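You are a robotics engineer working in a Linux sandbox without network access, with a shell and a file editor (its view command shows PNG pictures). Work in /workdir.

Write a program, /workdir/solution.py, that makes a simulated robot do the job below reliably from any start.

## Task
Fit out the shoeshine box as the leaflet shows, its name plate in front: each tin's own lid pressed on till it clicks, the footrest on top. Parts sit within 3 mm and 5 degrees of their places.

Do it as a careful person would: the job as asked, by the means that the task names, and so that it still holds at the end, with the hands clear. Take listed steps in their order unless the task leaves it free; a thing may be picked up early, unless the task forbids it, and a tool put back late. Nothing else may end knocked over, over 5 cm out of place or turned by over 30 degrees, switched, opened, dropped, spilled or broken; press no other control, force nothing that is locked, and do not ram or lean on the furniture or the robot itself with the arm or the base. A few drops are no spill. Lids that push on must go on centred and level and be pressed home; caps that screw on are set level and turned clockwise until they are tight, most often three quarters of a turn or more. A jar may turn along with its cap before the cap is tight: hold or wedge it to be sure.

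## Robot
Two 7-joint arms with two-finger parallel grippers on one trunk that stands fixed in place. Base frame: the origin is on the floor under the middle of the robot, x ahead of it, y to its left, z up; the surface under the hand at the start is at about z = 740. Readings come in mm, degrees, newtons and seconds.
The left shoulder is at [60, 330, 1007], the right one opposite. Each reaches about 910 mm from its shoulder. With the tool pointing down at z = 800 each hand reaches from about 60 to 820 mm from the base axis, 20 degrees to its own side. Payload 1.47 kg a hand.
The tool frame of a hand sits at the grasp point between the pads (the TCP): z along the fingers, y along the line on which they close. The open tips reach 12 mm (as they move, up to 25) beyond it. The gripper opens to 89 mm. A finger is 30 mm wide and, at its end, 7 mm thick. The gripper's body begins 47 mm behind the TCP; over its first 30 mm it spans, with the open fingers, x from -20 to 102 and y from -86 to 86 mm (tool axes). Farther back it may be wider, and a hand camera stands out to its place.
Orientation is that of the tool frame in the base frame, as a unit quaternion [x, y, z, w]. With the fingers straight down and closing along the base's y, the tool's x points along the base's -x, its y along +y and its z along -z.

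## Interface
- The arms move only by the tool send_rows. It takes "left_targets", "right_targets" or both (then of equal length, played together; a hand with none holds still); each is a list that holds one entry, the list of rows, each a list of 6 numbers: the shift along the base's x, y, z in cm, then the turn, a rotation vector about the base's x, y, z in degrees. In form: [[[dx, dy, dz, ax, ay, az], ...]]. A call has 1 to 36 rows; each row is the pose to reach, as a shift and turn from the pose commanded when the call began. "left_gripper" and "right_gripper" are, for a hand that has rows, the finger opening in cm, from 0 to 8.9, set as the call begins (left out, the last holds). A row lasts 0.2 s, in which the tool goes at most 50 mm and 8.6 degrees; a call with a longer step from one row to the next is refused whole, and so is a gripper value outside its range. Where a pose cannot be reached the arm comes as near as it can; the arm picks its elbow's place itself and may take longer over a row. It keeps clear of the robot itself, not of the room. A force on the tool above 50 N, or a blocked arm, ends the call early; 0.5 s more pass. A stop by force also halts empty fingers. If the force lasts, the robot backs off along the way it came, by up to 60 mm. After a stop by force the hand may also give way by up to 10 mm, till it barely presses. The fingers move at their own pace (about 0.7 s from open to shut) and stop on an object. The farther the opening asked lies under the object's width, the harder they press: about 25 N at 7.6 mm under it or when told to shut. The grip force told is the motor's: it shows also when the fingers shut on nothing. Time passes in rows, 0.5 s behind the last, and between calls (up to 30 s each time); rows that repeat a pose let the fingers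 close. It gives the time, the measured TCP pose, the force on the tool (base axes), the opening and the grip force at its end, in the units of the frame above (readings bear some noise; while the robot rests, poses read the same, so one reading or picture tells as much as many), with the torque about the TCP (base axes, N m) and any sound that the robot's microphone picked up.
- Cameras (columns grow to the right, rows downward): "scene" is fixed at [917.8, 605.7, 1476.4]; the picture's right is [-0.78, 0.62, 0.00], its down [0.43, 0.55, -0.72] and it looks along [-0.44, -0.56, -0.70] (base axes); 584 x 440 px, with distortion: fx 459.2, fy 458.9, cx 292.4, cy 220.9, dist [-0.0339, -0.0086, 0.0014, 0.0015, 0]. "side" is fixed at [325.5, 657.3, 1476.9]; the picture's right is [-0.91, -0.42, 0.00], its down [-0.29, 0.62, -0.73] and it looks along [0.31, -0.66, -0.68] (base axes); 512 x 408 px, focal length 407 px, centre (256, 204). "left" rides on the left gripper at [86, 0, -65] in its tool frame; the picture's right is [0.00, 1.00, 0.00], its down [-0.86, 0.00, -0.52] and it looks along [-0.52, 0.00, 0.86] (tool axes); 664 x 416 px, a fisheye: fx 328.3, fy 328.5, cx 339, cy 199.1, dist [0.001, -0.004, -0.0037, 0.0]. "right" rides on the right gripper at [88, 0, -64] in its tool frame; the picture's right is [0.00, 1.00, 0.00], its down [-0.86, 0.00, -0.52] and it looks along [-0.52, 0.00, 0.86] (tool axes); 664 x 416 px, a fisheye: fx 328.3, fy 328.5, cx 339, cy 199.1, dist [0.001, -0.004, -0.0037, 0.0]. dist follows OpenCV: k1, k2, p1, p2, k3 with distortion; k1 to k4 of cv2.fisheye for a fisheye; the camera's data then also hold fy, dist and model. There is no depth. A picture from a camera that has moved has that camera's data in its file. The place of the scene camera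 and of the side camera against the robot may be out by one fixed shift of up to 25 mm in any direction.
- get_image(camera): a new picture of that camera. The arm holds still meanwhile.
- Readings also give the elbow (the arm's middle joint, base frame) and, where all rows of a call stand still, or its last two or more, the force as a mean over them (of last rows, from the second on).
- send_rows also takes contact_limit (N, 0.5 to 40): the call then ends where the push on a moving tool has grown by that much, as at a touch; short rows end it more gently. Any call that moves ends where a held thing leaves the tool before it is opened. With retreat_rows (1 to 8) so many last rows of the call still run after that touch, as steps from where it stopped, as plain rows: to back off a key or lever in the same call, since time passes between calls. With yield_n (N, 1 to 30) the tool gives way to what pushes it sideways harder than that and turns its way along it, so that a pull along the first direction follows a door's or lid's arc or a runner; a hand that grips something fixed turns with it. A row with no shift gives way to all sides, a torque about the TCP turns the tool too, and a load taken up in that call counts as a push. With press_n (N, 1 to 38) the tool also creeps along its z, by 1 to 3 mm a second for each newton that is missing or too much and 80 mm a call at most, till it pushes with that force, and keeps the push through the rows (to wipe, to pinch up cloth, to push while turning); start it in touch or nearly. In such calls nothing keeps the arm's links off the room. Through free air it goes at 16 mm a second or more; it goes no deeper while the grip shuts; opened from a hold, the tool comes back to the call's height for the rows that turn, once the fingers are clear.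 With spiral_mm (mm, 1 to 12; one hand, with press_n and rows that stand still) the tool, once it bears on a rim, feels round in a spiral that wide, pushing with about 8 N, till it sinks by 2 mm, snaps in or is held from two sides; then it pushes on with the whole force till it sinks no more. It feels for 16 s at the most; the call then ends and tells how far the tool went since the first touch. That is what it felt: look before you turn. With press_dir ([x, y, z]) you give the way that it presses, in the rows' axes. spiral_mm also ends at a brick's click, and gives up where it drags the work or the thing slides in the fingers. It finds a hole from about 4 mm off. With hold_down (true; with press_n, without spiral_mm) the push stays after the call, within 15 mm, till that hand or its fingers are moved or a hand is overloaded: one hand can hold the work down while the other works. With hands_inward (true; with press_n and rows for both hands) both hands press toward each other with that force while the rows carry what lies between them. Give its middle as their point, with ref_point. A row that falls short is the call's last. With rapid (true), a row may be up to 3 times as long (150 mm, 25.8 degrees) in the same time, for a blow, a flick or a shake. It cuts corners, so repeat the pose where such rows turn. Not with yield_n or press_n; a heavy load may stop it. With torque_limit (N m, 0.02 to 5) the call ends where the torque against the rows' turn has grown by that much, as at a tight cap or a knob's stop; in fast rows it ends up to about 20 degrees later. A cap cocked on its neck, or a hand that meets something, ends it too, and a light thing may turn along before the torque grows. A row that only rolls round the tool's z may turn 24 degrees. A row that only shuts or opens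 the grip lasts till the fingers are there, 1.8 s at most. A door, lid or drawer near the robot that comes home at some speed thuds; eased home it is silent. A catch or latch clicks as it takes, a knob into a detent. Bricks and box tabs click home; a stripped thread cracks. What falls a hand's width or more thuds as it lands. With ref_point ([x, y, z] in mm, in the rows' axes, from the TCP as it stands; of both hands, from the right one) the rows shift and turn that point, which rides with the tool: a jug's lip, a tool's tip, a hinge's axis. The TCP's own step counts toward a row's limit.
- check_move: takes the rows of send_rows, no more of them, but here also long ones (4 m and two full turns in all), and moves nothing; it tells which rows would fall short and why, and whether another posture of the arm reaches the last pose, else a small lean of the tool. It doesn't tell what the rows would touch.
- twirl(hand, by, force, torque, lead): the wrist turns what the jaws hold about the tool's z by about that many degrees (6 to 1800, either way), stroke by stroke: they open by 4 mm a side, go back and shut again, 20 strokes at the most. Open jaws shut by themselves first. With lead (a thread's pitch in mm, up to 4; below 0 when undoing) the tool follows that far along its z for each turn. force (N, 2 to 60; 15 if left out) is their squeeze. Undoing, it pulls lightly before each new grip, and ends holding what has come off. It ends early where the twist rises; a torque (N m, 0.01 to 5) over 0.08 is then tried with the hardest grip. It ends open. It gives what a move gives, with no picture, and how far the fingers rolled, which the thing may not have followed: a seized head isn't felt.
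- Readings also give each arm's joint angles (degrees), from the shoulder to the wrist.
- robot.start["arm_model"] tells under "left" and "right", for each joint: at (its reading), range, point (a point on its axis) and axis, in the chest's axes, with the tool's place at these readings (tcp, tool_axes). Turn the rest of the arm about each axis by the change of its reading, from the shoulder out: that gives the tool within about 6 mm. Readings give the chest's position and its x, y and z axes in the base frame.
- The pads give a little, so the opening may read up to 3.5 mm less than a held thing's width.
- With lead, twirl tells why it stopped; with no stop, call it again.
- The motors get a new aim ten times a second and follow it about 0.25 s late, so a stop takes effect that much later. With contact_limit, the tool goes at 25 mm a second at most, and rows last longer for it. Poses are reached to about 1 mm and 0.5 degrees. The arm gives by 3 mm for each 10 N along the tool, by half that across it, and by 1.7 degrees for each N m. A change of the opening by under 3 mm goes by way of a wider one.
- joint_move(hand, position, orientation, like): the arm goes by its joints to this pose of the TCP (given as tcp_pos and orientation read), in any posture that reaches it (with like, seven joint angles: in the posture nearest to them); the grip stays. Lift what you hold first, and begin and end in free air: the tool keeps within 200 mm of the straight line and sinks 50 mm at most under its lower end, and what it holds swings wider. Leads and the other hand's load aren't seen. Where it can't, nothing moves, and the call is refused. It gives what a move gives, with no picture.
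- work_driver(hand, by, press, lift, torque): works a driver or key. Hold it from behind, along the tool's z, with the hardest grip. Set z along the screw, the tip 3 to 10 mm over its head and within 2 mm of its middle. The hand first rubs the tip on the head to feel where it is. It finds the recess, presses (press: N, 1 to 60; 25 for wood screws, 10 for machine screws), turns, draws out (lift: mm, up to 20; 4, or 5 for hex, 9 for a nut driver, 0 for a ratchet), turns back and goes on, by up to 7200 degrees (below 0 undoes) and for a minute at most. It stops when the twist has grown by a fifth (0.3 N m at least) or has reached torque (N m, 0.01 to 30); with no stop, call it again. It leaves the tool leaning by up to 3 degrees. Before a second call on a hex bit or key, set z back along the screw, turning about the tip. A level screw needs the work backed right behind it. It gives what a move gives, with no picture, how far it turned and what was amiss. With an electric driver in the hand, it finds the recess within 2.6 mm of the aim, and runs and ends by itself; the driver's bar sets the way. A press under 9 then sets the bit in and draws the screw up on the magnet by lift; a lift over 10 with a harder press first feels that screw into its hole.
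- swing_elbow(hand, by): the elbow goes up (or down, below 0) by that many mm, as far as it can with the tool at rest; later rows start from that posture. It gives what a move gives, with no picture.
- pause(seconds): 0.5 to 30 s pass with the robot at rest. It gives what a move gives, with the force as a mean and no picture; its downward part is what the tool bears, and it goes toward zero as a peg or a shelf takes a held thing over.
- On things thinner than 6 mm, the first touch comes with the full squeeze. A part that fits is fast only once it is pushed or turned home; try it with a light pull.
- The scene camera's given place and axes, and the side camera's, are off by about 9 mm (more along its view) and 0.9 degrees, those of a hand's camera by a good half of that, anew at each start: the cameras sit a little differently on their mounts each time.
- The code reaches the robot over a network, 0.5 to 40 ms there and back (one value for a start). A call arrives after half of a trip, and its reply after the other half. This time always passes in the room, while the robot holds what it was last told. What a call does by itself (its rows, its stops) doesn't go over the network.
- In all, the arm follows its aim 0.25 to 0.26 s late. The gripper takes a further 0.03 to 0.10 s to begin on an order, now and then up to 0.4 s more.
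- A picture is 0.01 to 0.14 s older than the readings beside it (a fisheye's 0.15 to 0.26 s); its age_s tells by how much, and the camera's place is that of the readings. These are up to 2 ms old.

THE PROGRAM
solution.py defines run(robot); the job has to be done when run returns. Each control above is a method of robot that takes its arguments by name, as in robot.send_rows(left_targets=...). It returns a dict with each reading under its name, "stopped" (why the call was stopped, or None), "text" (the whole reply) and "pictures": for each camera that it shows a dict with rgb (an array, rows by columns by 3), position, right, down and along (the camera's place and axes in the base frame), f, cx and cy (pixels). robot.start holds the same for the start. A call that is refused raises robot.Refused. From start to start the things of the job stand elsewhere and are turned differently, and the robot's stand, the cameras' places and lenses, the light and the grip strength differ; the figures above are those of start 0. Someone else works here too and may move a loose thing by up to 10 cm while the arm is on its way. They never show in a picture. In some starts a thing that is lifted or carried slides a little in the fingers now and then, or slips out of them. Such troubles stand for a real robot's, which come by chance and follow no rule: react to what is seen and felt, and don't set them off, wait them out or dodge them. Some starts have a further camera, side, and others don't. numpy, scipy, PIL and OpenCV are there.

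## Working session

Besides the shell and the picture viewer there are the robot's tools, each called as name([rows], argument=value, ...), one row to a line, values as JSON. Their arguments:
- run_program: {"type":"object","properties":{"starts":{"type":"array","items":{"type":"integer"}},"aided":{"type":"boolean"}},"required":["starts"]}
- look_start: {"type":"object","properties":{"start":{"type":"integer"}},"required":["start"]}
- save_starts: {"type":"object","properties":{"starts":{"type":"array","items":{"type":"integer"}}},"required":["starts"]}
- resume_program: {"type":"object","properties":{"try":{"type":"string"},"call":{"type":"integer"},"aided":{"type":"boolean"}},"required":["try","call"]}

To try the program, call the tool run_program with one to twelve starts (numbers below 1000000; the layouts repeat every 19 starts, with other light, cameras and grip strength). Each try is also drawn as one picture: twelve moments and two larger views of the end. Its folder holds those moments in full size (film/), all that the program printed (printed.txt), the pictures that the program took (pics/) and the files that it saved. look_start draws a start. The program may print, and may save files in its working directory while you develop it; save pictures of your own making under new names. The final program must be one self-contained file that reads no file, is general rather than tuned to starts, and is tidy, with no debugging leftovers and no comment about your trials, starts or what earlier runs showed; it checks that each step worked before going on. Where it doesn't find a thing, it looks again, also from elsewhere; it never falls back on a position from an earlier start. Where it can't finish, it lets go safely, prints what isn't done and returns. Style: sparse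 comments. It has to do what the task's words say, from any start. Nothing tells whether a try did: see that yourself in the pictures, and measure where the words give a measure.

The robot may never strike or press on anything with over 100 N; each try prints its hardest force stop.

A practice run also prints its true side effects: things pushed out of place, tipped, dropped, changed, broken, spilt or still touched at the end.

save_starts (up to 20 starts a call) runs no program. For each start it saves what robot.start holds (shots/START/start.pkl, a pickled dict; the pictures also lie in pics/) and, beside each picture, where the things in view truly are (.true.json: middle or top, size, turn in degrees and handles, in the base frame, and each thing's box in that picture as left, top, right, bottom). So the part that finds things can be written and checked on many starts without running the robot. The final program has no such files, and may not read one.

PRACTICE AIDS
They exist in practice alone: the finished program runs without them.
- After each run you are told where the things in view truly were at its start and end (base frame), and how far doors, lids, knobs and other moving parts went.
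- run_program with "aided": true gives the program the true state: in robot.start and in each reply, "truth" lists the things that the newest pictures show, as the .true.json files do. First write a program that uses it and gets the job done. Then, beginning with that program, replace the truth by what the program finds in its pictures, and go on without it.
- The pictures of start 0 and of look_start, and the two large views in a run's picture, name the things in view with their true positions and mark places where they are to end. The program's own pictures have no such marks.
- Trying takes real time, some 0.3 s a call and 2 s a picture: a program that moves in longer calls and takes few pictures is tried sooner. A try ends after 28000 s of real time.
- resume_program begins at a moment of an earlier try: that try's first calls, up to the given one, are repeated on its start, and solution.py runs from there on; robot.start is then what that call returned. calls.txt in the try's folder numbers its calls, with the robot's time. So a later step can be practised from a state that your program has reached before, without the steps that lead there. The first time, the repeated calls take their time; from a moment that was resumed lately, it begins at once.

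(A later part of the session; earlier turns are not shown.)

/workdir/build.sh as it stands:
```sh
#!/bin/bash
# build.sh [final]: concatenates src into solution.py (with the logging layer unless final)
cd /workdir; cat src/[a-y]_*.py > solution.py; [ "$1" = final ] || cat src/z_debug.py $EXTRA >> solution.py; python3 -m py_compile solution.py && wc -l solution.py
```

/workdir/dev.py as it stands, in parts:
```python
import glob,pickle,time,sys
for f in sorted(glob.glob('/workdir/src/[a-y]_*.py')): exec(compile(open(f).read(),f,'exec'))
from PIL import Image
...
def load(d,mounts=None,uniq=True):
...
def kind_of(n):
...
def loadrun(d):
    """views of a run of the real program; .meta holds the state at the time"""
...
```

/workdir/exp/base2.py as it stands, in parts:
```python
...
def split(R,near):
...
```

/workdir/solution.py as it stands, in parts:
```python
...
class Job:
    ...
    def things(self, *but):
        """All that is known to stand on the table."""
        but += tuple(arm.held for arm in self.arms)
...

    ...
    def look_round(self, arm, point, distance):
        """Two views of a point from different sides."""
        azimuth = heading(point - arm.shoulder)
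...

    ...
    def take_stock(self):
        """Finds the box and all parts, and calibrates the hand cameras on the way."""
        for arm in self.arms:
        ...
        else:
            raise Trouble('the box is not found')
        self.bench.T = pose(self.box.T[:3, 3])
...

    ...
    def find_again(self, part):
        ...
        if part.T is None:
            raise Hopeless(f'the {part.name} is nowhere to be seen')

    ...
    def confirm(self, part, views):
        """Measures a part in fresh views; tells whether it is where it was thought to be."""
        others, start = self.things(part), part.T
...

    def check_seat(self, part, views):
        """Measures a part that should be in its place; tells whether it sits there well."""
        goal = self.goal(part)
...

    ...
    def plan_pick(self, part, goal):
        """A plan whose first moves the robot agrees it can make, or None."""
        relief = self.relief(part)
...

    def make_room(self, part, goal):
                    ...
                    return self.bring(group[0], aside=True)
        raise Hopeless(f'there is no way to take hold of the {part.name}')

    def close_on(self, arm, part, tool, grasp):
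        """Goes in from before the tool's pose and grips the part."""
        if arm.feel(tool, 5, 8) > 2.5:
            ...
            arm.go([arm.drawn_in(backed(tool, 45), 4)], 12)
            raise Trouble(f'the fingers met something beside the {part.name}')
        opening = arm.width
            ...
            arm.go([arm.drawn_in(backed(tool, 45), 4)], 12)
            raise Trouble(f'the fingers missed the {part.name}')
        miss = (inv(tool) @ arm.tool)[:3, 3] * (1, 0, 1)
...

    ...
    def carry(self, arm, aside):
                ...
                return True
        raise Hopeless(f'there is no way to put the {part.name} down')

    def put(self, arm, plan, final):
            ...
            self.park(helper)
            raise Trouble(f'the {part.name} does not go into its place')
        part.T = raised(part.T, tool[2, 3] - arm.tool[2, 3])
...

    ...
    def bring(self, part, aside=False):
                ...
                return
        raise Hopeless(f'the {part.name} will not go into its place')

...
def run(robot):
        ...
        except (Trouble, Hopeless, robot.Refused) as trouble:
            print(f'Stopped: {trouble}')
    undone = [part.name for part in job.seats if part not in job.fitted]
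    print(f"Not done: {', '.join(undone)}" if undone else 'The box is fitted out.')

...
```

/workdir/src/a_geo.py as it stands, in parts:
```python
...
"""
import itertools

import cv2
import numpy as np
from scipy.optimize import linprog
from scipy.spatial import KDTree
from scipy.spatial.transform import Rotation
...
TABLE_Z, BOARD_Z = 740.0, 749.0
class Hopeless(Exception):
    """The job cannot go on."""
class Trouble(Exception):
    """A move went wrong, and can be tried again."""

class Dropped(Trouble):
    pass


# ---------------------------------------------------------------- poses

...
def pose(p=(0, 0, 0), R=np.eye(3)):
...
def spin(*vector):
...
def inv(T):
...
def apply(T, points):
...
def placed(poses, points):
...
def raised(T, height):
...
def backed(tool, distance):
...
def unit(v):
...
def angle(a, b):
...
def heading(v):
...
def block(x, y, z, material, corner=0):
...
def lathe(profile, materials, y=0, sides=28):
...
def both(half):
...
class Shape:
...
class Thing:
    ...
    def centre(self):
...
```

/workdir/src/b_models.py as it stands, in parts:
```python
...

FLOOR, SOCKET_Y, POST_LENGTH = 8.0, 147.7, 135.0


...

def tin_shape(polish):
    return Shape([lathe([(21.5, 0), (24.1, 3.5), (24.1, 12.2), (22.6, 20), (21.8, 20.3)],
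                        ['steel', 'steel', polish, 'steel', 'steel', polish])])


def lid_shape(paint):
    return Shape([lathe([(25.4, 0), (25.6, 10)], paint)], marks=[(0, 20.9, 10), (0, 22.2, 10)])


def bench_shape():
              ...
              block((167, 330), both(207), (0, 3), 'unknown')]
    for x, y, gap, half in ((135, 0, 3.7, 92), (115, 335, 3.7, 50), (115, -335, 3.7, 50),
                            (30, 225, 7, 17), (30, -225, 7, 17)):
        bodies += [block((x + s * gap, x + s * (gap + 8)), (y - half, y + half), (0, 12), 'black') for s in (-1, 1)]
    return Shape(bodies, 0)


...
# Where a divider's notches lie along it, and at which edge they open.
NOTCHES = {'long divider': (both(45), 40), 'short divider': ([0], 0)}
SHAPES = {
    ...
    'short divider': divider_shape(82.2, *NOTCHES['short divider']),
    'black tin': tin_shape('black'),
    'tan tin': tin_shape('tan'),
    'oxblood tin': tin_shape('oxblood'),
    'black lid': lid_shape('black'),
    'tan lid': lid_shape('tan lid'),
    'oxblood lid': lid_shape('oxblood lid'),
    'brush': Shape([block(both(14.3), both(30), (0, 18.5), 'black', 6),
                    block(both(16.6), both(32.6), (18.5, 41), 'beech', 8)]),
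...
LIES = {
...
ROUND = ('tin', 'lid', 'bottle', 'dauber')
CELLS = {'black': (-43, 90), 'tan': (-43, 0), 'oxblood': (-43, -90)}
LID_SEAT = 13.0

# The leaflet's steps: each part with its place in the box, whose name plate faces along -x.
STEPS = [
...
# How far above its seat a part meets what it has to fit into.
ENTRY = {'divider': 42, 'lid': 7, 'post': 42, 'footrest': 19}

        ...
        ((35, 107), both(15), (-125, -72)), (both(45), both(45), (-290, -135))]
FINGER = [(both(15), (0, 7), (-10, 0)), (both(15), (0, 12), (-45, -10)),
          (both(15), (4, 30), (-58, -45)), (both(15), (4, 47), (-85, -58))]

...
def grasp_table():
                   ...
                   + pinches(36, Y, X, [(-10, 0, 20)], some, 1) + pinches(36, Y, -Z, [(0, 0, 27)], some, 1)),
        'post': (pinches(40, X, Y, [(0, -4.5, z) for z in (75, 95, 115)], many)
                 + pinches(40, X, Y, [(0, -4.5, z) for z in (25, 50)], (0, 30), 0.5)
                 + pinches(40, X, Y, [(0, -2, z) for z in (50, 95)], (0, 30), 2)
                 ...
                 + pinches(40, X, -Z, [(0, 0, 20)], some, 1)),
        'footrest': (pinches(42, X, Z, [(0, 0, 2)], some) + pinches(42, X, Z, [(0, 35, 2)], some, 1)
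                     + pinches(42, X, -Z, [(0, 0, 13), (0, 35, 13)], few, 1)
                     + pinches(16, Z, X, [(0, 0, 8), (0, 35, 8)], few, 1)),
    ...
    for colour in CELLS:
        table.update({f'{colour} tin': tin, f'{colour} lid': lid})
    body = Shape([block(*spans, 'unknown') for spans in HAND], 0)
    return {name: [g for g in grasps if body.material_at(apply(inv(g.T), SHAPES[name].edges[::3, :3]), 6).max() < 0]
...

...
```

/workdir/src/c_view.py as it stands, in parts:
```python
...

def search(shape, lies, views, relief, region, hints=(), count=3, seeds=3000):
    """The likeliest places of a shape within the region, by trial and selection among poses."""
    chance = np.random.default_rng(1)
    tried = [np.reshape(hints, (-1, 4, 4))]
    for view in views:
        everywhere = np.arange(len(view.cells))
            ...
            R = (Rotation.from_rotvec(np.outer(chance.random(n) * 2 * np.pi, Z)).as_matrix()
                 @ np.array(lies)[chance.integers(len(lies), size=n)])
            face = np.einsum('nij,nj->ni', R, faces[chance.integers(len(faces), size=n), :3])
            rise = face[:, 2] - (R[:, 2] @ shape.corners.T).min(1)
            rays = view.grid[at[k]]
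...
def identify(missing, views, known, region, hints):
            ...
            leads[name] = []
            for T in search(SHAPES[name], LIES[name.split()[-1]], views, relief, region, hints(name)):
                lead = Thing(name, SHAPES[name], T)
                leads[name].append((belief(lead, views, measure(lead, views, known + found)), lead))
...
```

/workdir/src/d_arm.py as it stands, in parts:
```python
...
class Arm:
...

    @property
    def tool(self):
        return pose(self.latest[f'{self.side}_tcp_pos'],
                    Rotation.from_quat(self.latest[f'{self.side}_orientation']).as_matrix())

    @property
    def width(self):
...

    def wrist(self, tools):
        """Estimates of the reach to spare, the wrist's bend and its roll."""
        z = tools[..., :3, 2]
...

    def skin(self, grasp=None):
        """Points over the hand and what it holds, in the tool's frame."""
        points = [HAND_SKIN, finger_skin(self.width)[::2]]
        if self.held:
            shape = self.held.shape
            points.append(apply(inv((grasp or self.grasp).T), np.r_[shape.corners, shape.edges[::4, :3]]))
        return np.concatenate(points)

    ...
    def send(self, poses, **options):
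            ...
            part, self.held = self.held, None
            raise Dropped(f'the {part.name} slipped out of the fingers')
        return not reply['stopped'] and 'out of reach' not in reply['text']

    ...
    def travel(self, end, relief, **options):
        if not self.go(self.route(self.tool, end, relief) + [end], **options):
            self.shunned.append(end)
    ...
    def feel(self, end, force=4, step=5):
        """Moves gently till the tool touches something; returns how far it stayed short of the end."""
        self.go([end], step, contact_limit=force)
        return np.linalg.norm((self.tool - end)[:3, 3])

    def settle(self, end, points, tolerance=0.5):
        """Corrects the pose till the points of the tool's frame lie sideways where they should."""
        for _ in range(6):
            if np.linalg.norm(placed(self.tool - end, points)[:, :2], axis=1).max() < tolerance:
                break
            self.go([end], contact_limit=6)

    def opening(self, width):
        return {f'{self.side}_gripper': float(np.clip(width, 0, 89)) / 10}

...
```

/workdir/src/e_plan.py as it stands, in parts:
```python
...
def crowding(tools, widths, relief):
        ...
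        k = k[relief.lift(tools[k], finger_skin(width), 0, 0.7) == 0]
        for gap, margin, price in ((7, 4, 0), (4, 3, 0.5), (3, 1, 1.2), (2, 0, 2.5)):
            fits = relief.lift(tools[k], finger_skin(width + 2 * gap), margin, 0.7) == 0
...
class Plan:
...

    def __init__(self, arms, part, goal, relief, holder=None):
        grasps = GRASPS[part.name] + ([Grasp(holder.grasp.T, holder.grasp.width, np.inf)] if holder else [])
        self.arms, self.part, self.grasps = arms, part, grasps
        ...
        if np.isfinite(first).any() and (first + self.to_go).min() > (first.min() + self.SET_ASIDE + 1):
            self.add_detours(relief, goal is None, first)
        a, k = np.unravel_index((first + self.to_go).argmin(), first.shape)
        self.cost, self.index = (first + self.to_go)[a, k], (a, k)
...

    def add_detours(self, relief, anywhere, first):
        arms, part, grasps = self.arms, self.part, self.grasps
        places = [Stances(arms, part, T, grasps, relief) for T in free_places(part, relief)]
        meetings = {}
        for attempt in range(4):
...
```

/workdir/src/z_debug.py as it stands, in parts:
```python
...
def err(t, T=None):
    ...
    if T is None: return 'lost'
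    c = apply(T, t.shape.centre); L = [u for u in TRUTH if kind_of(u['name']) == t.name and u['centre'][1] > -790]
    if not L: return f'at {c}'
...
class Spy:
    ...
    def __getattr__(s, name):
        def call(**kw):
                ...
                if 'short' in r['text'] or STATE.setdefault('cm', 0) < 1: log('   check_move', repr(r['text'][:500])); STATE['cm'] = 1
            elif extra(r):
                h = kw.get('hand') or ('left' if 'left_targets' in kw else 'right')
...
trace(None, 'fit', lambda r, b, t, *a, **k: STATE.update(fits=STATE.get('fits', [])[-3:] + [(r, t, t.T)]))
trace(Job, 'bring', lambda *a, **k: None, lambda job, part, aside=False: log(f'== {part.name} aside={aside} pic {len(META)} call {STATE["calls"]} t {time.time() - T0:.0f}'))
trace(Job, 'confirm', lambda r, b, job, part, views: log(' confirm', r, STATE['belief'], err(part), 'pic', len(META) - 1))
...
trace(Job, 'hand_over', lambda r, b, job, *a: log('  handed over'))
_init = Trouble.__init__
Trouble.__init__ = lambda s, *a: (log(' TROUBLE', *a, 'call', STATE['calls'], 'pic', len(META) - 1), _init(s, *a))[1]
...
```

View /workdir/v/a.png

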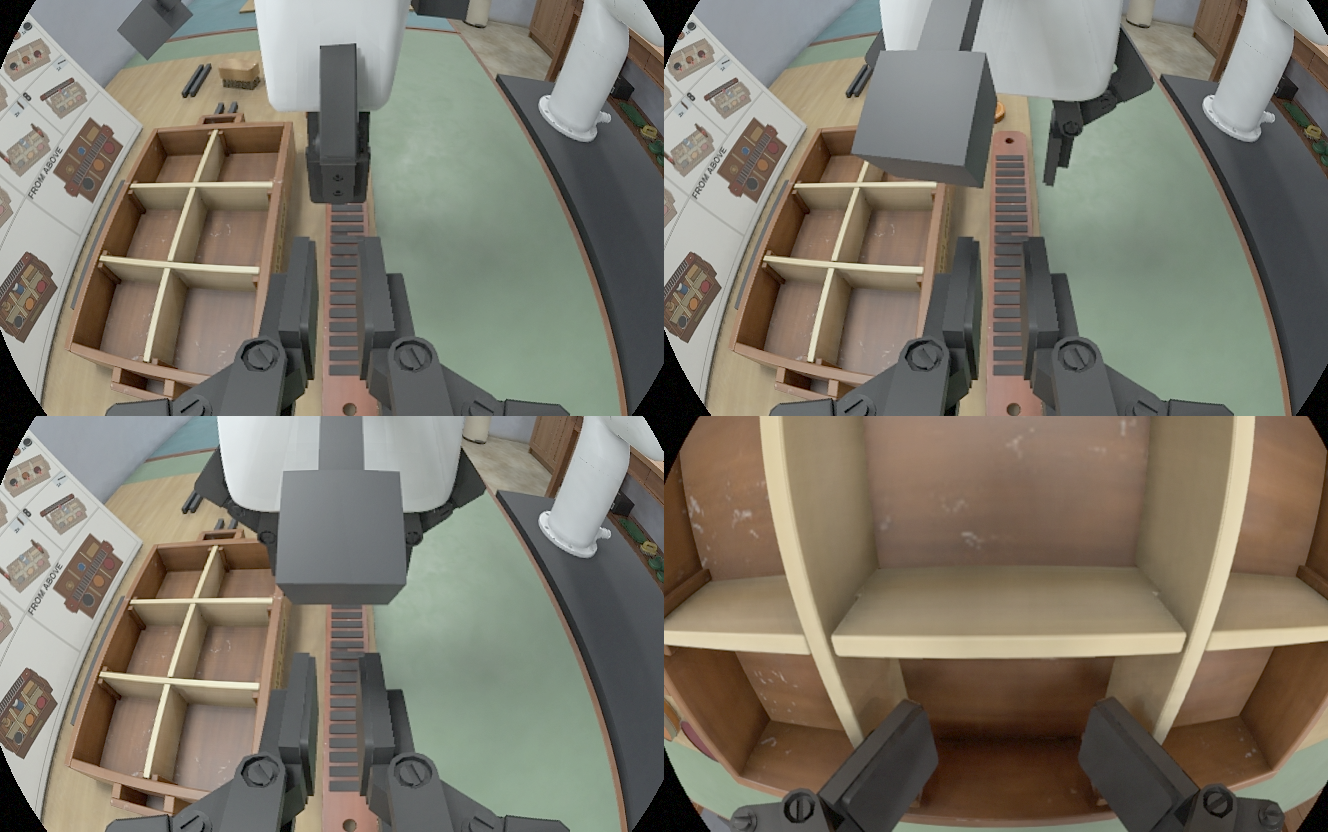

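```bash
cd /workdir
python3 - <<'EOF'
def edit(f,*pairs):
    s=open('/workdir/src/'+f).read()
    for a,b in pairs:
        assert s.count(a)==1,(f,a,s.count(a))
        s=s.replace(a,b)
    open('/workdir/src/'+f,'w').write(s)
edit('a_geo.py',("import itertools\n","import itertools\nfrom collections import Counter\n"),
("from scipy.optimize import linprog\n","from scipy.ndimage import gaussian_filter\nfrom scipy.optimize import linprog\n"))
edit('b_models.py',
("FLOOR, SOCKET_Y, POST_LENGTH = 8.0, 147.7, 135.0\n","FLOOR, SOCKET_Y, POST_LENGTH, LID_SEAT = 8.0, 147.7, 135.0, 13.0\nRAILS = [(135, 0), (115, 335), (115, -335)]\nCELLS = {'black': (-43, 90), 'tan': (-43, 0), 'oxblood': (-43, -90)}\n"),
("CELLS = {'black': (-43, 90), 'tan': (-43, 0), 'oxblood': (-43, -90)}\nLID_SEAT = 13.0\n",""),
('''def tin_shape(polish):
    return Shape([lathe([(21.5, 0), (24.1, 3.5), (24.1, 12.2), (22.6, 20), (21.8, 20.3)],
                        ['steel', 'steel', polish, 'steel', 'steel', polish])])


def lid_shape(paint):
    return Shape([lathe([(25.4, 0), (25.6, 10)], paint)], marks=[(0, 20.9, 10), (0, 22.2, 10)])
''','''def tin_shapes(colour):
    """A tin, its lid, and the two as one."""
    def lid(z, *below):
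        paint = colour if colour == 'black' else f'{colour} lid'
        return Shape([*below, lathe([(25.4, z), (25.6, z + 10)], paint)], marks=[(0, r, z + 10) for r in (20.9, 22.2)])

    foot, paints = [(21.5, 0), (24.1, 3.5), (24.1, 12.2)], ['steel', 'steel', colour, 'steel']
    return {f'{colour} tin': Shape([lathe(foot + [(22.6, 20), (21.8, 20.3)], paints + ['steel', colour])]),
            f'{colour} lid': lid(0), f'closed {colour} tin': lid(LID_SEAT, lathe(foot, paints))}
'''),
('''    for x, y, gap, half in ((135, 0, 3.7, 92), (115, 335, 3.7, 50), (115, -335, 3.7, 50),
                            (30, 225, 7, 17), (30, -225, 7, 17)):
''','''    for (x, y), gap, half in zip(RAILS + [(30, 225), (30, -225)], (3.7, 3.7, 3.7, 7, 7), (92, 50, 50, 17, 17)):
'''),
('''    'black tin': tin_shape('black'),
    'tan tin': tin_shape('tan'),
    'oxblood tin': tin_shape('oxblood'),
    'black lid': lid_shape('black'),
    'tan lid': lid_shape('tan lid'),
    'oxblood lid': lid_shape('oxblood lid'),
''','''    **tin_shapes('black'), **tin_shapes('tan'), **tin_shapes('oxblood'),
'''),
("ENTRY = {'divider': 42, 'lid': 7, 'post': 42, 'footrest': 19}","ENTRY = {'divider': 40, 'lid': 7, 'post': 42, 'footrest': 19}"),
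('''FINGER = [(both(15), (0, 7), (-10, 0)), (both(15), (0, 12), (-45, -10)),
''','''FINGER = [(both(15), (0, 7), (-45, 0)), (both(9), (7, 13), (-45, -10)),
'''),
('''        'footrest': (pinches(42, X, Z, [(0, 0, 2)], some) + pinches(42, X, Z, [(0, 35, 2)], some, 1)
''','''        'footrest': (pinches(42, X, Z, [(0, 0, 2)], some) + pinches(42, X, Z, [(0, 0, 6)], cost=0.5)
                     + pinches(42, X, Z, [(0, 35, 2)], some, 1)
'''),
('''        table.update({f'{colour} tin': tin, f'{colour} lid': lid})
''','''        table.update({f'{colour} tin': tin, f'{colour} lid': lid,
                      f'closed {colour} tin': [Grasp(raised(g.T, LID_SEAT), g.width, g.cost) for g in lid]})
'''),
('''        'post': (pinches(40, X, Y, [(0, -4.5, z) for z in (75, 95, 115)], many)
''','''        'post': (pinches(40, X, Y, [(0, -4.5, z) for z in (75, 95)], many) + pinches(40, X, Y, [(0, -4.5, 115)], many, 0.5)
'''),
)
edit('c_view.py',
("def search(shape, lies, views, relief, region, hints=(), count=3, seeds=3000):","def search(shape, lies, views, relief, region, seeds, count=3):"),
("    tried = [np.reshape(hints, (-1, 4, 4))]\n","    tried = [np.zeros((0, 4, 4))]\n"),
('''                 @ np.array(lies)[chance.integers(len(lies), size=n)])
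''','''                 @ np.array(lies)[chance.integers(len(lies), size=n)])
            R[::4] = Rotation.from_quat(chance.normal(size=(n, 4))[::4]).as_matrix()
'''),
("            for T in search(SHAPES[name], LIES[name.split()[-1]], views, relief, region, hints(name)):\n",
 "            seeds = 3500 if len(missing) > 3 else 12000\n            for T in hints(name) + search(SHAPES[name], LIES[name.split()[-1]], views, relief, region, seeds):\n"),
)
edit('d_arm.py',
('''            points.append(apply(inv((grasp or self.grasp).T), np.r_[shape.corners, shape.edges[::4, :3]]))
''','''            outline = np.r_[shape.corners, shape.edges[::5, :3]]
            points += [apply(spin(0, swing, 0) @ inv(self.grasp.T), outline) for swing in (-5, 5)]
'''),
('''    def skin(self, grasp=None):
        """Points over the hand and what it holds, in the tool's frame."""
''','''    def skin(self):
        """Points over the hand and what it holds, which may swing a little, in the tool's frame."""
'''),
("        if not self.go(self.route(self.tool, end, relief) + [end], **options):","        if not self.go(self.route(self.tool, end, relief) + [end], 30 if self.held else 45, **options):"),
('''        """Moves gently till the tool touches something; returns how far it stayed short of the end."""
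        self.go([end], step, contact_limit=force)
        return np.linalg.norm((self.tool - end)[:3, 3])

    def settle(self, end, points, tolerance=0.5):
        """Corrects the pose till the points of the tool's frame lie sideways where they should."""
        for _ in range(6):
            if np.linalg.norm(placed(self.tool - end, points)[:, :2], axis=1).max() < tolerance:
                break
            self.go([end], contact_limit=6)
''','''        """Moves gently towards a pose; tells whether it got there without touching anything."""
        return self.go([end], step, contact_limit=force)

    def reach(self, end, tolerance, points=np.zeros((1, 3))):
        """Feels its way to a pose and corrects it till the points of the tool's frame are where they should be."""
        for _ in range(5):
            if not self.feel(end, 5):
                return False
            if np.linalg.norm(placed(self.tool - end, points) * (1, 1, 0.6), axis=1).max() < tolerance:
                break
        return True
'''),
('''    def wrist(self, tools):
''','''    @property
    def twisted(self):
        return abs(self.latest[f'{self.side}_joint angles'][2]) > 60

    def wrist(self, tools):
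'''),
)
edit('e_plan.py',
("((7, 4, 0), (4, 3, 0.5), (3, 1, 1.2), (2, 0, 2.5))","((7, 4, 0), (3, 3, 0.5), (2.5, 2, 1.5), (2, 1, 2.5), (2, 0, 4))"),
("    def __init__(self, arms, part, goal, relief, holder=None):\n","    def __init__(self, arms, part, goal, relief, stands, holder=None):\n"),
("            self.add_detours(relief, goal is None, first)\n","            self.add_detours(relief, [*stands, *free_places(part, relief)], goal is None, first)\n"),
("    def add_detours(self, relief, anywhere, first):\n","    def add_detours(self, relief, places, anywhere, first):\n"),
("        places = [Stances(arms, part, T, grasps, relief) for T in free_places(part, relief)]\n","        places = [Stances(arms, part, T, grasps, relief) for T in places]\n"),
)
EOF
cat > src/f_job.py <<'EOF'

# ---------------------------------------------------------------- the job

# Views for the left hand, mirrored for the right: spot from the box's middle, distance, azimuth, pitch.
FIRST_LOOK = [(-20, 90, 390, 0, 10), (-20, 40, 370, -50, 10)]
SURVEY = [(-10, 60, 340, 0, 10), (90, 90, 300, 0, 25), (20, 50, 290, 60, 0), (20, 130, 310, -70, 0),
          (-225, 110, 300, 0, 0), (-215, 410, 300, 0, 0), (10, 310, 300, 70, 0), (30, 470, 300, 0, 0),
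          (170, 390, 300, 0, 25)]
SECOND_SURVEY = [(-140, 0, 280, -60, 0), (0, 20, 280, 30, 15), (130, 200, 280, -40, 25), (-60, 240, 280, -40, 0),
                 (-290, 250, 280, 50, 0), (-130, 500, 280, -50, 0), (120, 500, 280, 30, 25)]
# The room that is left free round the spot where a part went missing.
UNSURE = Shape([block(both(130), both(130), (0, 110), 'unknown')], 0)


def offset(part, goal):
    """How far a part's foot and middle are from their places, and by how much it is turned."""
    height = part.shape.corners[:, 2].max()
    shift = np.linalg.norm(placed(part.T - goal, np.outer((0, height / 2), Z)), axis=1).max()
    turn = angle(part.T[:3, 2], goal[:3, 2])
    if part.kind not in ROUND:
        turn = max(turn, 90 - abs(90 - angle(part.T[:3, 0], goal[:3, 0])))
    return shift, turn


class Job:
    def __init__(self, robot):
        latest = dict(robot.start)
        self.arms = [Arm(robot, side, latest) for side in ('left', 'right')]
        self.bench = Thing('bench', BENCH, pose((640, 0, BOARD_Z)))
        self.box = Thing('box', BOX)
        self.seats = {Thing(name, SHAPES[name]): seat for step in STEPS for name, seat in step}
        self.fitted, self.aside, self.last_seen = set(), [], {}
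        self.moves, self.puts, self.presses = Counter(), Counter(), Counter()
        self.reviewed, self.shaken = set(), False

    def things(self, *but):
        """All that is known to stand on the table."""
        but += tuple(arm.held for arm in self.arms)
        return [t for t in (self.bench, self.box, *self.seats) if t.T is not None and t not in but]

    def relief(self, *but):
        return Relief(self.things(*but) + [Thing('unsure', UNSURE, pose((*spot[:2], BOARD_Z)))
                                           for part, spot in self.last_seen.items() if part.T is None])

    def tin_of(self, lid):
        return next(t for t in self.seats if t.name == lid.name.replace('lid', 'tin'))

    def goal(self, part):
        if part.kind == 'lid':
            return pose(self.tin_of(part).T[:3, 3] + Z * LID_SEAT, self.box.T[:3, :3])
        return self.box.T @ self.seats[part]

    def rails(self, name):
        return [self.bench.T @ pose((*spot, 0)) for spot in RAILS if 'divider' in name]

    def other(self, arm):
        return self.arms[arm is self.arms[0]]

    def park(self, arm):
        if np.linalg.norm((arm.tool - arm.rest)[:3, 3]) > 15:
            arm.travel(arm.rest, self.relief())
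            arm.home()

    def use(self, arm):
        self.park(self.other(arm))
        if arm.twisted and not arm.held:
            self.park(arm)
        return arm

    def nearest_arm(self, point):
        return self.use(min(self.arms, key=lambda arm: np.linalg.norm(point - arm.shoulder)
                            + 0.15 * np.linalg.norm(point - arm.tool[:3, 3])))

    # ------------------------------------------------------------ looking

    def look(self, arm, point, distance, azimuth, pitch=0):
        R, relief = facing(azimuth, pitch), self.relief()
        tool = arm.drawn_in(pose(point - R @ (CAMERA + distance * CLEAR_SIGHT), R), 15)
        tool[0, 3] = max(tool[0, 3], 290)
        arm.travel(arm.drawn_in(raised(tool, relief.lift(tool, arm.skin(), 16, 25)), 12), relief)
        return arm.photo()

    def look_round(self, arm, point, distance):
        """Two views of a point from different sides."""
        azimuth = heading(point - arm.shoulder)
        first = -65 * np.sign(arm.wrist(arm.tool)[2] or 1)
        return [self.look(arm, point, distance, azimuth + side) for side in (first, -first)]

    def survey(self, spots):
        views = []
        for arm in self.arms:
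            self.use(arm)
            for dx, dy, distance, azimuth, pitch in spots:
                point = self.bench.T[:3, 3] + (dx, dy * arm.sign, 0)
                views.append(self.look(arm, point, distance, azimuth * arm.sign, pitch))
        return views

    def on_table(self, points):
        dx, dy, _ = (points - self.bench.T[:3, 3]).T
        return (abs(dy) < 585) & (dx > -440) & (dx < 330)

    def seek(self, views):
        """Searches the views for the missing parts; tells whether all are found."""
        missing = [t for t in self.seats if t.T is None]
        return len(identify(missing, views, self.things(), self.on_table, self.rails)) == len(missing)

    def take_stock(self):
        """Finds the box and all parts, and calibrates the hand cameras on the way."""
        for arm in self.arms:
            arm.home()
        views = self.survey(FIRST_LOOK)
        for spots in (SURVEY, SECOND_SURVEY):
            for arm in self.arms:
                arm.mount[:] = 0
            for view in views:
                view.place()
            self.box.T = find_box(views, [self.bench])
            self.bench.T = pose(self.box.T[:3, 3])
            views += self.survey(spots)
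            if calibrate(self.box, views) > 0.45:
                break
        else:
            raise Hopeless('the box is not found')
        self.bench.T = pose(self.box.T[:3, 3])
        if not self.seek(views):
            self.seek(views + self.survey(SECOND_SURVEY))
        for name in ('short divider', 'post'):
            pair = [t for t in self.seats if t.name == name]
            if all(t.T is not None for t in pair) and pair[0].centre[1] > pair[1].centre[1]:
                pair[0].T, pair[1].T = pair[1].T, pair[0].T

    def lose(self, part):
        self.last_seen[part], part.T = part.centre, None
        self.fitted.discard(part)

    def find_again(self, part):
        views = []
        if part in self.last_seen:
            point = np.r_[self.last_seen[part][:2], BOARD_Z]
            arm = self.nearest_arm(point)
            views = self.look_round(arm, point, 290) + [self.look(arm, point + X * 60, 290, 0, 20)]
            self.seek(views)
        for spots in (SURVEY, SECOND_SURVEY):
            if part.T is None:
                views += self.survey(spots)
                self.seek(views)
        if part.T is None:
            raise Hopeless(f'the {part.name} is nowhere to be seen')
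        for thing in self.things(self.bench, self.box, part, *self.fitted):
            if np.linalg.norm(thing.centre - part.centre) < 200 and not self.still_there(thing, views):
                self.lose(thing)

    def still_there(self, part, views):
        """Whether the views agree with where a part is thought to be, or don't show that place."""
        trial, others = Thing(part.name, part.shape, part.T), self.things(part)
        for view in views:
            view.set_backdrop(others)
        return (rate(part.shape, part.T[None], views)[2][0] < 0.3
                or belief(trial, views, fit(trial, views, others, (2, 1.5, 1), RESTING / 10)) > 0.6)

    def confirm(self, part, views):
        """Measures a part in fresh views; tells whether it is where it was thought to be."""
        others, start = self.things(part), part.T
        for view in views:
            view.set_backdrop(others)
        if belief(part, views, measure(part, views, others)) > 0.8:
            tell_ends(part, views, others)
            return True
        part.T = start
        return False

    def box_in(self, views):
        """The box as the views show it, and how well they bear that out."""
        trial = Thing('box', BOX, self.box.T)
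        others = self.things(self.box) + [arm.held for arm in self.arms if arm.held]
        return trial, fit(trial, views, others, (3, 2, 1.5, 1), RESTING)

    def follow_box(self, arm, views):
        """Measures the box, which is loose, and moves all that is in it along."""
        inside = [t for t in self.things(self.bench, self.box)
                  if (abs(apply(inv(self.box.T), t.centre))[:2] < (85, 155)).all()]

        def shift(T):
            for thing in inside:
                thing.T = T @ inv(self.box.T) @ thing.T
            self.box.T = T

        box, support = self.box_in(views)
        if support < 0.4:
            views = self.look_round(arm, self.box.T[:3, 3], 350)
            shift(find_box(views, self.things(self.box, *inside)))
            box, support = self.box_in(views)
            if support < 0.3:
                raise Hopeless('the box is not found')
        shift(box.T)

    def check_seat(self, part, views, limit):
        """Measures a part that should be in its place; tells whether it sits there well."""
        goal, others = self.goal(part), self.things(part)
        level, free = (Thing(part.name, part.shape, goal) for _ in range(2))
        support = fit(level, views, others, (4, 3, 2, 1.5, 1), RESTING)
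        if support < max(0.55 if part.kind == 'divider' else 0.3, 0.75 * fit(free, views, others, (4, 3, 2, 1.5, 1))):
            return False
        part.T = level.T
        shift, turn = offset(part, goal)
        return shift < limit and turn < 4

    def check_hold(self, arm, views):
        """Corrects the grasp if the part has slid between the pads."""
        part = arm.held
        if part.kind in ('tin', 'lid') or len(views) > 1:
            trial = Thing(part.name, part.shape, part.T)
            support = fit_in_hand(trial, arm.tool, views)
            slide = (trial.centre - part.centre) * (1, 1, 0.4)
            if support > 0.4 and (np.linalg.norm(slide) > 1.3 or offset(trial, part.T)[1] > 3):
                part.T, arm.grasp = trial.T, Grasp(inv(trial.T) @ arm.tool, arm.grasp.width)

    def review(self):
        """Looks over the whole box and takes up again what no longer sits well."""
        arm = self.nearest_arm(self.box.centre)
        views = sum((self.look_round(arm, apply(self.box.T, (0, y, 30)), 240) for y in both(65)), [])
        self.follow_box(arm, views)
        self.fitted = {part for part in self.fitted if self.check_seat(part, views, 2.5)}
        self.shaken = False

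    # ------------------------------------------------------------ taking hold

    def plan(self, part, goal, relief, holder=None):
        stands = [T for T in self.rails(part.name)
                  if not any(overlap(Thing(part.name, part.shape, T), t) for t in self.things(part, self.bench))]
        return Plan(self.arms, part, goal, relief, stands, holder)

    def plan_pick(self, part, goal):
        """A plan whose first moves the robot agrees it can make, or None."""
        relief = self.relief(part)
        for _ in range(10):
            plan = self.plan(part, goal, relief)
            if plan.cost == np.inf:
                break
            arm, tool = self.use(plan.arm), plan.pose_at(plan.start)[0]
            way = [arm.drawn_in(backed(tool, 45), 4), tool, raised(tool, 15)]
            then = plan.next_pose()
            if not arm.can_follow(way):
                arm.shunned.append(tool)
            elif not arm.can_follow(way + [arm.drawn_in(raised(then, 50), 4), then]):
                arm.shunned.append(then)
            else:
                return plan
        return None

    def make_room(self, part, goal):
        """Chooses a neighbour to set aside, because it keeps the fingers from a part."""
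        loose = self.things(part, self.bench, self.box, *self.fitted, *self.aside)
        loose.sort(key=lambda t: KDTree(apply(t.T, t.shape.edges[:, :3])).query(apply(part.T, part.shape.corners))[0].min())
        for count in (1, 2):
            for group in itertools.combinations(loose[:3], count):
                if self.plan(part, goal, self.relief(part, *group)).cost < np.inf:
                    return self.aside.insert(0, group[0])
        raise Hopeless(f'there is no way to take hold of the {part.name}')

    def close_on(self, arm, part, tool, grasp):
        """Goes in from before the tool's pose and grips the part."""
        if not arm.reach(tool, 1.2) and np.linalg.norm((arm.tool - tool)[:3, 3]) > 2.5:
            arm.shunned.append(tool)
            arm.go([arm.drawn_in(backed(tool, 45), 4)], 12)
            raise Trouble(f'the fingers met something beside the {part.name}')
        opening = arm.width
        arm.grip(0)
        if not -4 < arm.width - grasp.width < 3:
            arm.grip(opening)
            arm.go([arm.drawn_in(backed(tool, 45), 4)], 12)
            raise Trouble(f'the fingers missed the {part.name}')
        miss = (inv(tool) @ arm.tool)[:3, 3] * (1, 0, 1)
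        arm.held, arm.grasp = part, Grasp(grasp.T @ pose(miss), grasp.width)
        part.T = arm.tool @ inv(arm.grasp.T)

    def pick(self, part):
        goal = None if part in self.aside else self.goal(part)
        plan = self.plan_pick(part, goal)
        if not plan:
            return self.make_room(part, goal)
        arm, (tool, gap) = plan.arm, plan.pose_at(plan.start)
        arm.travel(arm.drawn_in(backed(tool, 45), 4), self.relief(), **arm.opening(plan.grasp.width + 2 * gap))
        if fit(Thing(part.name, part.shape, part.T), [arm.photo()], self.things(part), (2, 1.5, 1), RESTING / 20) < 0.2:
            return self.lose(part)
        self.close_on(arm, part, tool, plan.grasp)
        rise = self.relief().lift(part.T, part.shape.edges[:, :3], 3, 4)
        arm.feel(arm.drawn_in(raised(arm.tool, np.clip(rise, 10, 50)), 2), 15, 8)

    def hand_over(self, giver, meeting):
        part, taker, relief = giver.held, self.other(giver), self.relief()
        grasp = meeting.turn @ meeting.grasp.T
        lift = max(relief.lift(meeting.T @ giver.grasp.T, giver.skin(), 16, 25),
                   relief.lift(meeting.T @ grasp, HAND_SKIN, 16, 25))
        giver.travel(raised(meeting.T, lift) @ giver.grasp.T, relief)
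        taker.travel(backed(part.T @ grasp, 90), relief, **taker.opening(meeting.grasp.width + 14))
        self.check_hold(giver, [giver.photo(), taker.photo()])
        tool = part.T @ grasp
        taker.go([backed(tool, 40)], 15)
        try:
            self.close_on(taker, part, tool, meeting.grasp)
        except Trouble:
            taker.go([backed(tool, 120)], 20)
            self.park(taker)
            raise
        giver.let_go(7, 110)
        self.park(giver)

    # ------------------------------------------------------------ putting down

    def carry(self, arm):
        """Takes the held part to its place, to a free spot, or to the other hand."""
        part = arm.held
        goal = None if part in self.aside else self.goal(part)
        for _ in range(12):
            plan = self.plan(part, goal, self.relief(), arm)
            if plan.cost == np.inf:
                goal = None
            elif not arm.can_follow([arm.drawn_in(raised(plan.next_pose(), 50), 4), plan.next_pose()]):
                arm.shunned.append(plan.next_pose())
            elif isinstance(plan.move, Meeting):
                return self.hand_over(arm, plan.move)
            else:
                return self.put(arm, plan, plan.move.T is goal)
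        raise Hopeless(f'there is no way to put the {part.name} down')

    def put(self, arm, plan, final):
        part, turn, relief = arm.held, plan.move.turn[plan.index], self.relief()
        tool = plan.next_pose()
        arm.travel(arm.drawn_in(raised(tool, relief.lift(tool, arm.skin(), 8, 12)), 4), relief)
        view = arm.photo()
        self.check_hold(arm, [view])
        if final:
            box, support = self.box_in([view])
            if support < 0.3 or offset(box, self.box.T)[0] > 4:
                before = self.box.T
                self.follow_box(arm, self.look_round(arm, self.box.centre, 300))
                if offset(self.box, before)[0] > 4:
                    raise Trouble('the box has moved')
                arm.travel(arm.drawn_in(raised(tool, relief.lift(tool, arm.skin(), 8, 12)), 4), relief)
        tool = plan.move.T @ turn @ arm.grasp.T
        entry = ENTRY.get(part.kind, 0) if final else 12 * (part.kind == 'divider' and plan.move.T[2, 2] > 0.9)
        self.puts[part] += final
        arm.reach(raised(tool, entry + 7), 0.6, arm.foot())
        if final and part.kind == 'lid':
            if arm.push(tool, (6, 12, 16)):
                part = self.join(part, arm)
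                arm.set_down(self.goal(part) @ turn @ arm.grasp.T)
        elif not (arm.insert(tool, entry) if entry else arm.set_down(tool)) and final:
            arm.feel(arm.drawn_in(raised(tool, entry + 25), 4), 15, 8)
            self.aside.insert(0, part)
            self.shaken = True
            raise Trouble(f'the {part.name} does not go into its place')
        part.T = raised(part.T, (tool - arm.tool)[2, 3])
        self.aside = [t for t in self.aside if t is not part]
        arm.let_go(min(plan.move.gap[plan.index], 4))

    def join(self, lid, holder=None):
        """From its click on, a lid is one with its tin."""
        tin = self.tin_of(lid)
        closed = Thing(f'closed {tin.name}', SHAPES[f'closed {tin.name}'], lid.T @ pose(-Z * LID_SEAT))
        self.seats = {closed if t is tin else t: seat for t, seat in self.seats.items() if t is not lid}
        self.fitted.discard(tin)
        if holder:
            holder.held, holder.grasp = closed, Grasp(raised(holder.grasp.T, LID_SEAT), holder.grasp.width)
        return closed

    def press(self, part):
        """Presses a lid or a divider with the shut fingers; tells whether it has gone home."""
        goal, (_, half, top) = self.goal(part), part.shape.corners.max(0)
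        self.presses[part] += 1
        home = []
        for y in (0,) if part.kind == 'lid' else both(0.65 * half):
            tools = pose(apply(goal, (0, y, top + tip_of(0))), np.array([facing(a) for a in range(0, 360, 15)]))
            crowd = crowding(raised(tools, 4), np.zeros(len(tools)), self.relief(part))[0]
            cost = np.array([arm.strain(tools, 30) + crowd for arm in self.arms])
            if cost.min() == np.inf:
                return False
            a, k = np.unravel_index(cost.argmin(), cost.shape)
            arm, tool = self.use(self.arms[a]), tools[k]
            arm.travel(raised(tool, 30), self.relief(), **arm.opening(0))
            clicked = arm.push(tool, (12, 22) if part.kind == 'lid' else (8, 8))
            home.append(clicked if part.kind == 'lid' else abs(arm.tool - tool)[2, 3] < 2)
            arm.go([raised(tool, 40)], 12)
        return all(home)

    # ------------------------------------------------------------ the steps

    def attend(self, part):
        """Looks closely at a part, and then accepts it, presses it home or picks it up."""
        arm = self.nearest_arm(part.centre)
        views = self.look_round(arm, part.centre, 150 + 0.8 * part.shape.radius)
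        near = part not in self.aside and offset(part, self.goal(part)) < (12, 0)
        if near:
            self.follow_box(arm, views)
        if near and part.kind != 'lid':
            seated = self.check_seat(part, views, min(1.5 + 0.3 * self.puts[part], 2.6))
            if part.kind == 'divider':
                seated = (notches_shown(part, views, self.things(part)) > -0.05
                          and (seated or self.presses[part] < 3 and self.press(part)))
            if seated:
                return self.fitted.add(part)
        if not self.confirm(part, views):
            return self.lose(part)
        if near and part.kind == 'lid' and self.presses[part] < self.puts[part]:
            shift, turn = offset(part, self.goal(part))
            if turn < 8 and np.linalg.norm((part.T - self.goal(part))[:2, 3]) < 3:
                return self.press(part) and self.join(part)
        if near and part.kind == 'lid':
            self.aside.append(part)
            self.shaken = True
        self.pick(part)

    def advance(self):
        """Makes the next move; tells whether there was one left to make."""
        holder = next((arm for arm in self.arms if arm.held), None)
        lost = [part for part in self.seats if part.T is None]
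        waiting = self.aside + [part for part in self.seats if part not in self.fitted]
        part = holder.held if holder else next(iter(lost + waiting), None)
        stage = part.kind if part else 'end'
        self.moves[part] += 1
        if self.moves[part] > 30:
            raise Hopeless(f'the {part.name} will not go into its place' if part else 'the parts do not stay in place')
        try:
            if holder:
                self.carry(holder)
            elif lost:
                self.find_again(part)
            elif not self.aside and (self.shaken or stage in {'post', 'end'} - self.reviewed):
                self.review()
                self.reviewed.add(stage)
            elif part:
                self.attend(part)
            else:
                return False
        except Dropped as trouble:
            print(trouble)
            self.lose(trouble.part)
            self.shaken = True
        except Trouble as trouble:
            print(trouble)
        return True

    def do(self):
        self.take_stock()
        while self.advance():
            pass

    def finish(self):
        for arm in self.arms:
            if arm.held:
                arm.feel(raised(arm.tool, TABLE_Z - arm.tool[2, 3]))
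                arm.let_go(6)
            self.park(arm)


def run(robot):
    job = Job(robot)
    for stage in (job.do, job.finish):
        try:
            stage()
        except (Trouble, Hopeless, robot.Refused) as trouble:
            print(f'Stopped: {trouble}')
    undone = [part.name for part in job.seats if part not in job.fitted]
    print(f"Not done: {', '.join(undone)}" if undone else 'The box is fitted out.')
EOF
cat > ed.py <<'EOF'
def edit(f,*pairs):
    s=open('/workdir/src/'+f).read()
    for a,b in pairs:
        assert s.count(a)==1,(f,a,s.count(a))
        s=s.replace(a,b)
    open('/workdir/src/'+f,'w').write(s)
def between(f,a,b,new):
    s=open('/workdir/src/'+f).read(); i=s.index(a); j=s.index(b,i) if b else len(s)
    open('/workdir/src/'+f,'w').write(s[:i]+new+s[j:])
EOF
python3 - <<'EOF'
from ed import *
edit('a_geo.py',('''class Dropped(Trouble):
    pass
''','''class Dropped(Trouble):
    def __init__(self, part):
        super().__init__(f'the {part.name} slipped out of the fingers')
        self.part = part
'''))
edit('d_arm.py',("            raise Dropped(f'the {part.name} slipped out of the fingers')\n","            raise Dropped(part)\n"),
('''    def opening(self, width):
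''','''    def foot(self):
        """The lowest corners of the held part, in the tool's frame."""
        corners = self.held.shape.corners * (self.held.kind not in ROUND)
        return apply(inv(self.grasp.T), corners[corners[:, 2] == 0])

    def set_down(self, tool):
        """Lowers the held part till it stands, and again if that is not quite on the spot; tells whether it is down."""
        for attempt in range(4):
            if attempt:
                self.go([raised(self.tool, 2), raised(tool, rest + 2)], 2)
            self.feel(raised(tool, -8), 3, 1.5)
            rest = (self.tool - tool)[2, 3]
            if np.linalg.norm(placed(self.tool - tool, self.foot())[:, :2].mean(0)) < 0.8:
                break
        return rest < 12

    def insert(self, tool, entry):
        """Lowers the held part into its slots; where it catches, tries the likeliest spot not tried yet."""
        spots = np.moveaxis(np.mgrid[-8:8.1:0.25, -8:8.1:0.25], 0, -1)
        closing = unit(tool[:2, 1])
        odds = np.exp(-0.5 * (spots @ closing / 0.9) ** 2) / (1 + (spots @ (closing[::-1] * (1, -1)) / 1.5) ** 2)
        aim, level = tool, entry
        for _ in range(32):
            if self.feel(raised(aim, level - 6), 3, 1.2):
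                for _ in range(2):
                    self.feel(raised(aim, -8), 8, 3)
            rest, misses = (self.tool - tool)[2, 3], placed(self.tool - tool, self.foot())[:, :2]
            if rest < 7.5:
                return rest > -5
            if rest < level - 6:
                odds = np.exp(-0.5 * np.sum((spots - misses.mean(0)) ** 2, -1))
            odds *= 1 - 0.8 * (abs(spots[..., None, :] - misses).max((-1, -2)) < 0.9)
            level = min(level, rest)
            aim = pose((*spots.reshape(-1, 2)[gaussian_filter(odds, 2).argmax()], 0)) @ tool
            self.go([raised(self.tool, 2.5), raised(aim, rest + 2.5)], 3)
        return False

    def push(self, tool, forces):
        """Presses down at a pose, each time harder, till something clicks; tells whether it did."""
        self.clicked = False
        for force in forces:
            if not self.clicked:
                self.feel(raised(tool, -10), force, 3)
        return self.clicked

    def opening(self, width):
'''))
between('z_debug.py',"trace(Job, 'bring'","_init = Trouble",'''trace(Job, 'attend', lambda *a, **k: None, lambda job, part: log(f'== {part.name}{" ASIDE" * (part in job.aside)} pic {len(META)} call {STATE["calls"]} t {time.time() - T0:.0f}'))
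trace(Job, 'review', lambda r, b, job: log(' reviewed; struck', [t.name for t in b - job.fitted]), lambda job: (log('== review pic', len(META), 'call', STATE['calls']), set(job.fitted))[1])
trace(Job, 'confirm', lambda r, b, job, part, views: log(' confirm', r, STATE['belief'], err(part)))
trace(Job, 'still_there', lambda r, b, job, part, views: log('  still_there', part.name, r, STATE['belief'], err(part)), lambda *a: STATE.update(belief='unseen'))
trace(Job, 'box_in', lambda r, b, job, views: log('  box %d views %.2f' % (len(views), r[1]), 'moved', (r[0].T - job.box.T)[:2, 3], err(r[0])))
trace(Job, 'check_seat', lambda r, b, job, part, views, lim: log(' seat', part.name, r, 'support %.2f %.2f' % tuple(f[0] for f in STATE['fits'][-2:]), 'off', np.array(offset(part, job.goal(part))), err(part)))
def _hold(r, b, job, arm, views):
    f = STATE['fits'][-1]
    log('  hold', 'prior', err(arm.held, b), *(('| fit %.2f' % f[0], err(arm.held, f[2]), 'taken' if arm.held.T is not b else '') if f[1].name == arm.held.name else ()), 'pic', len(META) - 1)
trace(Job, 'check_hold', _hold, lambda job, arm, views: (STATE.update(fits=[(0, job.box, None)]), arm.held.T)[1])
def _plan(plan, b, job, part, goal):
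    if not plan: return log(' NO PLAN')
    a, gap = plan.pose_at(plan.start); n = plan.next_pose()
    log(' plan', plan.arm.side, 'cost %.1f' % plan.cost, 'w', plan.grasp.width, 'gap', gap, 'at', plan.grasp.T[:3, 3], 'tilt %.0f>%.0f' % (angle(a[:3, 2], -Z), angle(n[:3, 2], -Z)), 'az %.0f' % heading(n[:3, 0]), 'wrist', np.round(plan.arm.wrist(a)), np.round(plan.arm.wrist(n)), 'goal' if plan.move.T is goal else type(plan.move).__name__)
trace(Job, 'plan_pick', _plan)
def J(arm): return np.round(arm.latest[arm.side + '_joint angles'])
trace(Job, 'close_on', lambda r, b, job, arm, part, tool, g: log('  gripped %.1f' % arm.width, 'hover support %.2f' % b, 'call', STATE['calls']), lambda *a: STATE['fits'][-1][0])
trace(Arm, 'insert', lambda r, b, arm, tool, entry: log('  inserted', r, (arm.tool - tool)[:3, 3], 'calls', STATE['calls'] - b, 'from call', b), lambda *a: STATE['calls'])
trace(Arm, 'set_down', lambda r, b, arm, tool: log('  set_down', r, (arm.tool - tool)[:3, 3], 'calls', STATE['calls'] - b), lambda *a: STATE['calls'])
trace(Arm, 'push', lambda r, b, arm, tool, f: log('  pushed', r, (arm.tool - tool)[:3, 3], 'calls', STATE['calls'] - b), lambda *a: STATE['calls'])
trace(Job, 'press', lambda r, b, job, part: log('  PRESS', part.name, r))
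trace(Job, 'lose', lambda r, b, job, part: log(' LOST', part.name, 'last fit %.2f' % STATE['fits'][-1][0], 'pic', len(META) - 1, 'call', STATE['calls']))
trace(Job, 'hand_over', lambda r, b, job, *a: log('  handed over'))
''')
edit('z_debug.py',("kind_of(u['name']) == t.name and","kind_of(u['name']) == (t.name if 'closed' not in t.name else t.name[7:-3] + 'lid') and"),
("    c = apply(T, t.shape.centre); L","    c = apply(T, t.shape.centre if 'closed' not in t.name else Z * 18); L"),
("            elif extra(r):","            elif [l for l in extra(r) if 'heard: snap' not in l]:"))
EOF
./build.sh; cat > t17.py <<'EOF'
exec(open('/workdir/dev.py').read())
import types
V=loadrun('013_start57')
class R: start=dict(pickle.load(open('shots/0/start.pkl','rb')))
job=Job(R); m=V[83].meta
def setstate(m):
    for t,(n,T) in zip((job.bench,job.box,*job.seats),m['things']): t.T=T
for ks in ((76,77),(83,84)):
    setstate(V[ks[1]+1].meta)
    for p in list(job.seats)[:3]:
        views=[V[k] for k in ks]; g=job.goal(p); o=job.things(p); a,b=Thing(p.name,p.shape,g),Thing(p.name,p.shape,g)
        print(ks,p.name,fit(a,views,o,(4,3,2,1.5,1),RESTING),fit(b,views,o,(4,3,2,1.5,1)),b.centre)
setstate(V[64].meta)
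for p in list(job.seats)[6:]:
    t=time.time(); pl=job.plan(p,job.goal(p),job.relief(p)); n=pl.next_pose(); print(p.name,pl.cost,pl.pose_at(pl.start)[1],pl.pose_at(pl.move)[1],heading(n[:3,0]),pl.grasp.T[:3,3],time.time()-t)
EOF
OMP_NUM_THREADS=1 python3 t17.py
```

```text
1864 solution.py
(76, 77) long divider 0.8092545555080881 0.8652415524075644 [616.36 -68.6  775.76]
(76, 77) short divider 0.8355800525011081 0.8510567663988404 [ 616.22 -113.86  776.61]
(76, 77) short divider 0.8300968789315819 0.836041469561025 [615.91 -22.45 776.71]
(83, 84) long divider 0.852939714785639 0.8580980429584872 [614.53 -70.54 776.57]
(83, 84) short divider 0.4534801823174455 0.680447644270602 [ 614.58 -115.68  779.38]
(83, 84) short divider 0.7802586443648277 0.8605888130835649 [613.69 -26.54 778.5 ]
black lid 1.0013083075840896 7.0 3.0 45.021408991089004 [ 0.   0.  24.4] 2.9365010261535645
tan lid 0.6397141626074386 7.0 3.0 45.021408991089004 [ 0.   0.  24.4] 0.16917109489440918
oxblood lid 0.5121672285687131 7.0 3.0 45.02140899108901 [ 0.   0.  24.4] 0.14748716354370117
brush 0.5776159955408733 7.0 3.0 90.02141308699754 [ 0.    0.   48.42] 0.08518815040588379
dauber 0.3071215398331618 7.0 7.0 -29.978586371780754 [ 0.    0.   72.85] 0.1493518352508545
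bottle 1.1938651633280797 7.0 7.0 -74.97157461067611 [  0.56   0.   104.02] 0.16916322708129883
post 3.1376988189332002 7.0 7.0 -89.98417231670669 [  0.    23.   121.29] 0.09909343719482422
post 2.408130554096053 7.0 7.0 90.03109931769833 [ 0.   23.69 93.95] 0.1031637191772461
footrest 0.8484261669769594 7.0 7.0 90.02141308699754 [ 0.    0.   29.67] 0.10050487518310547
```

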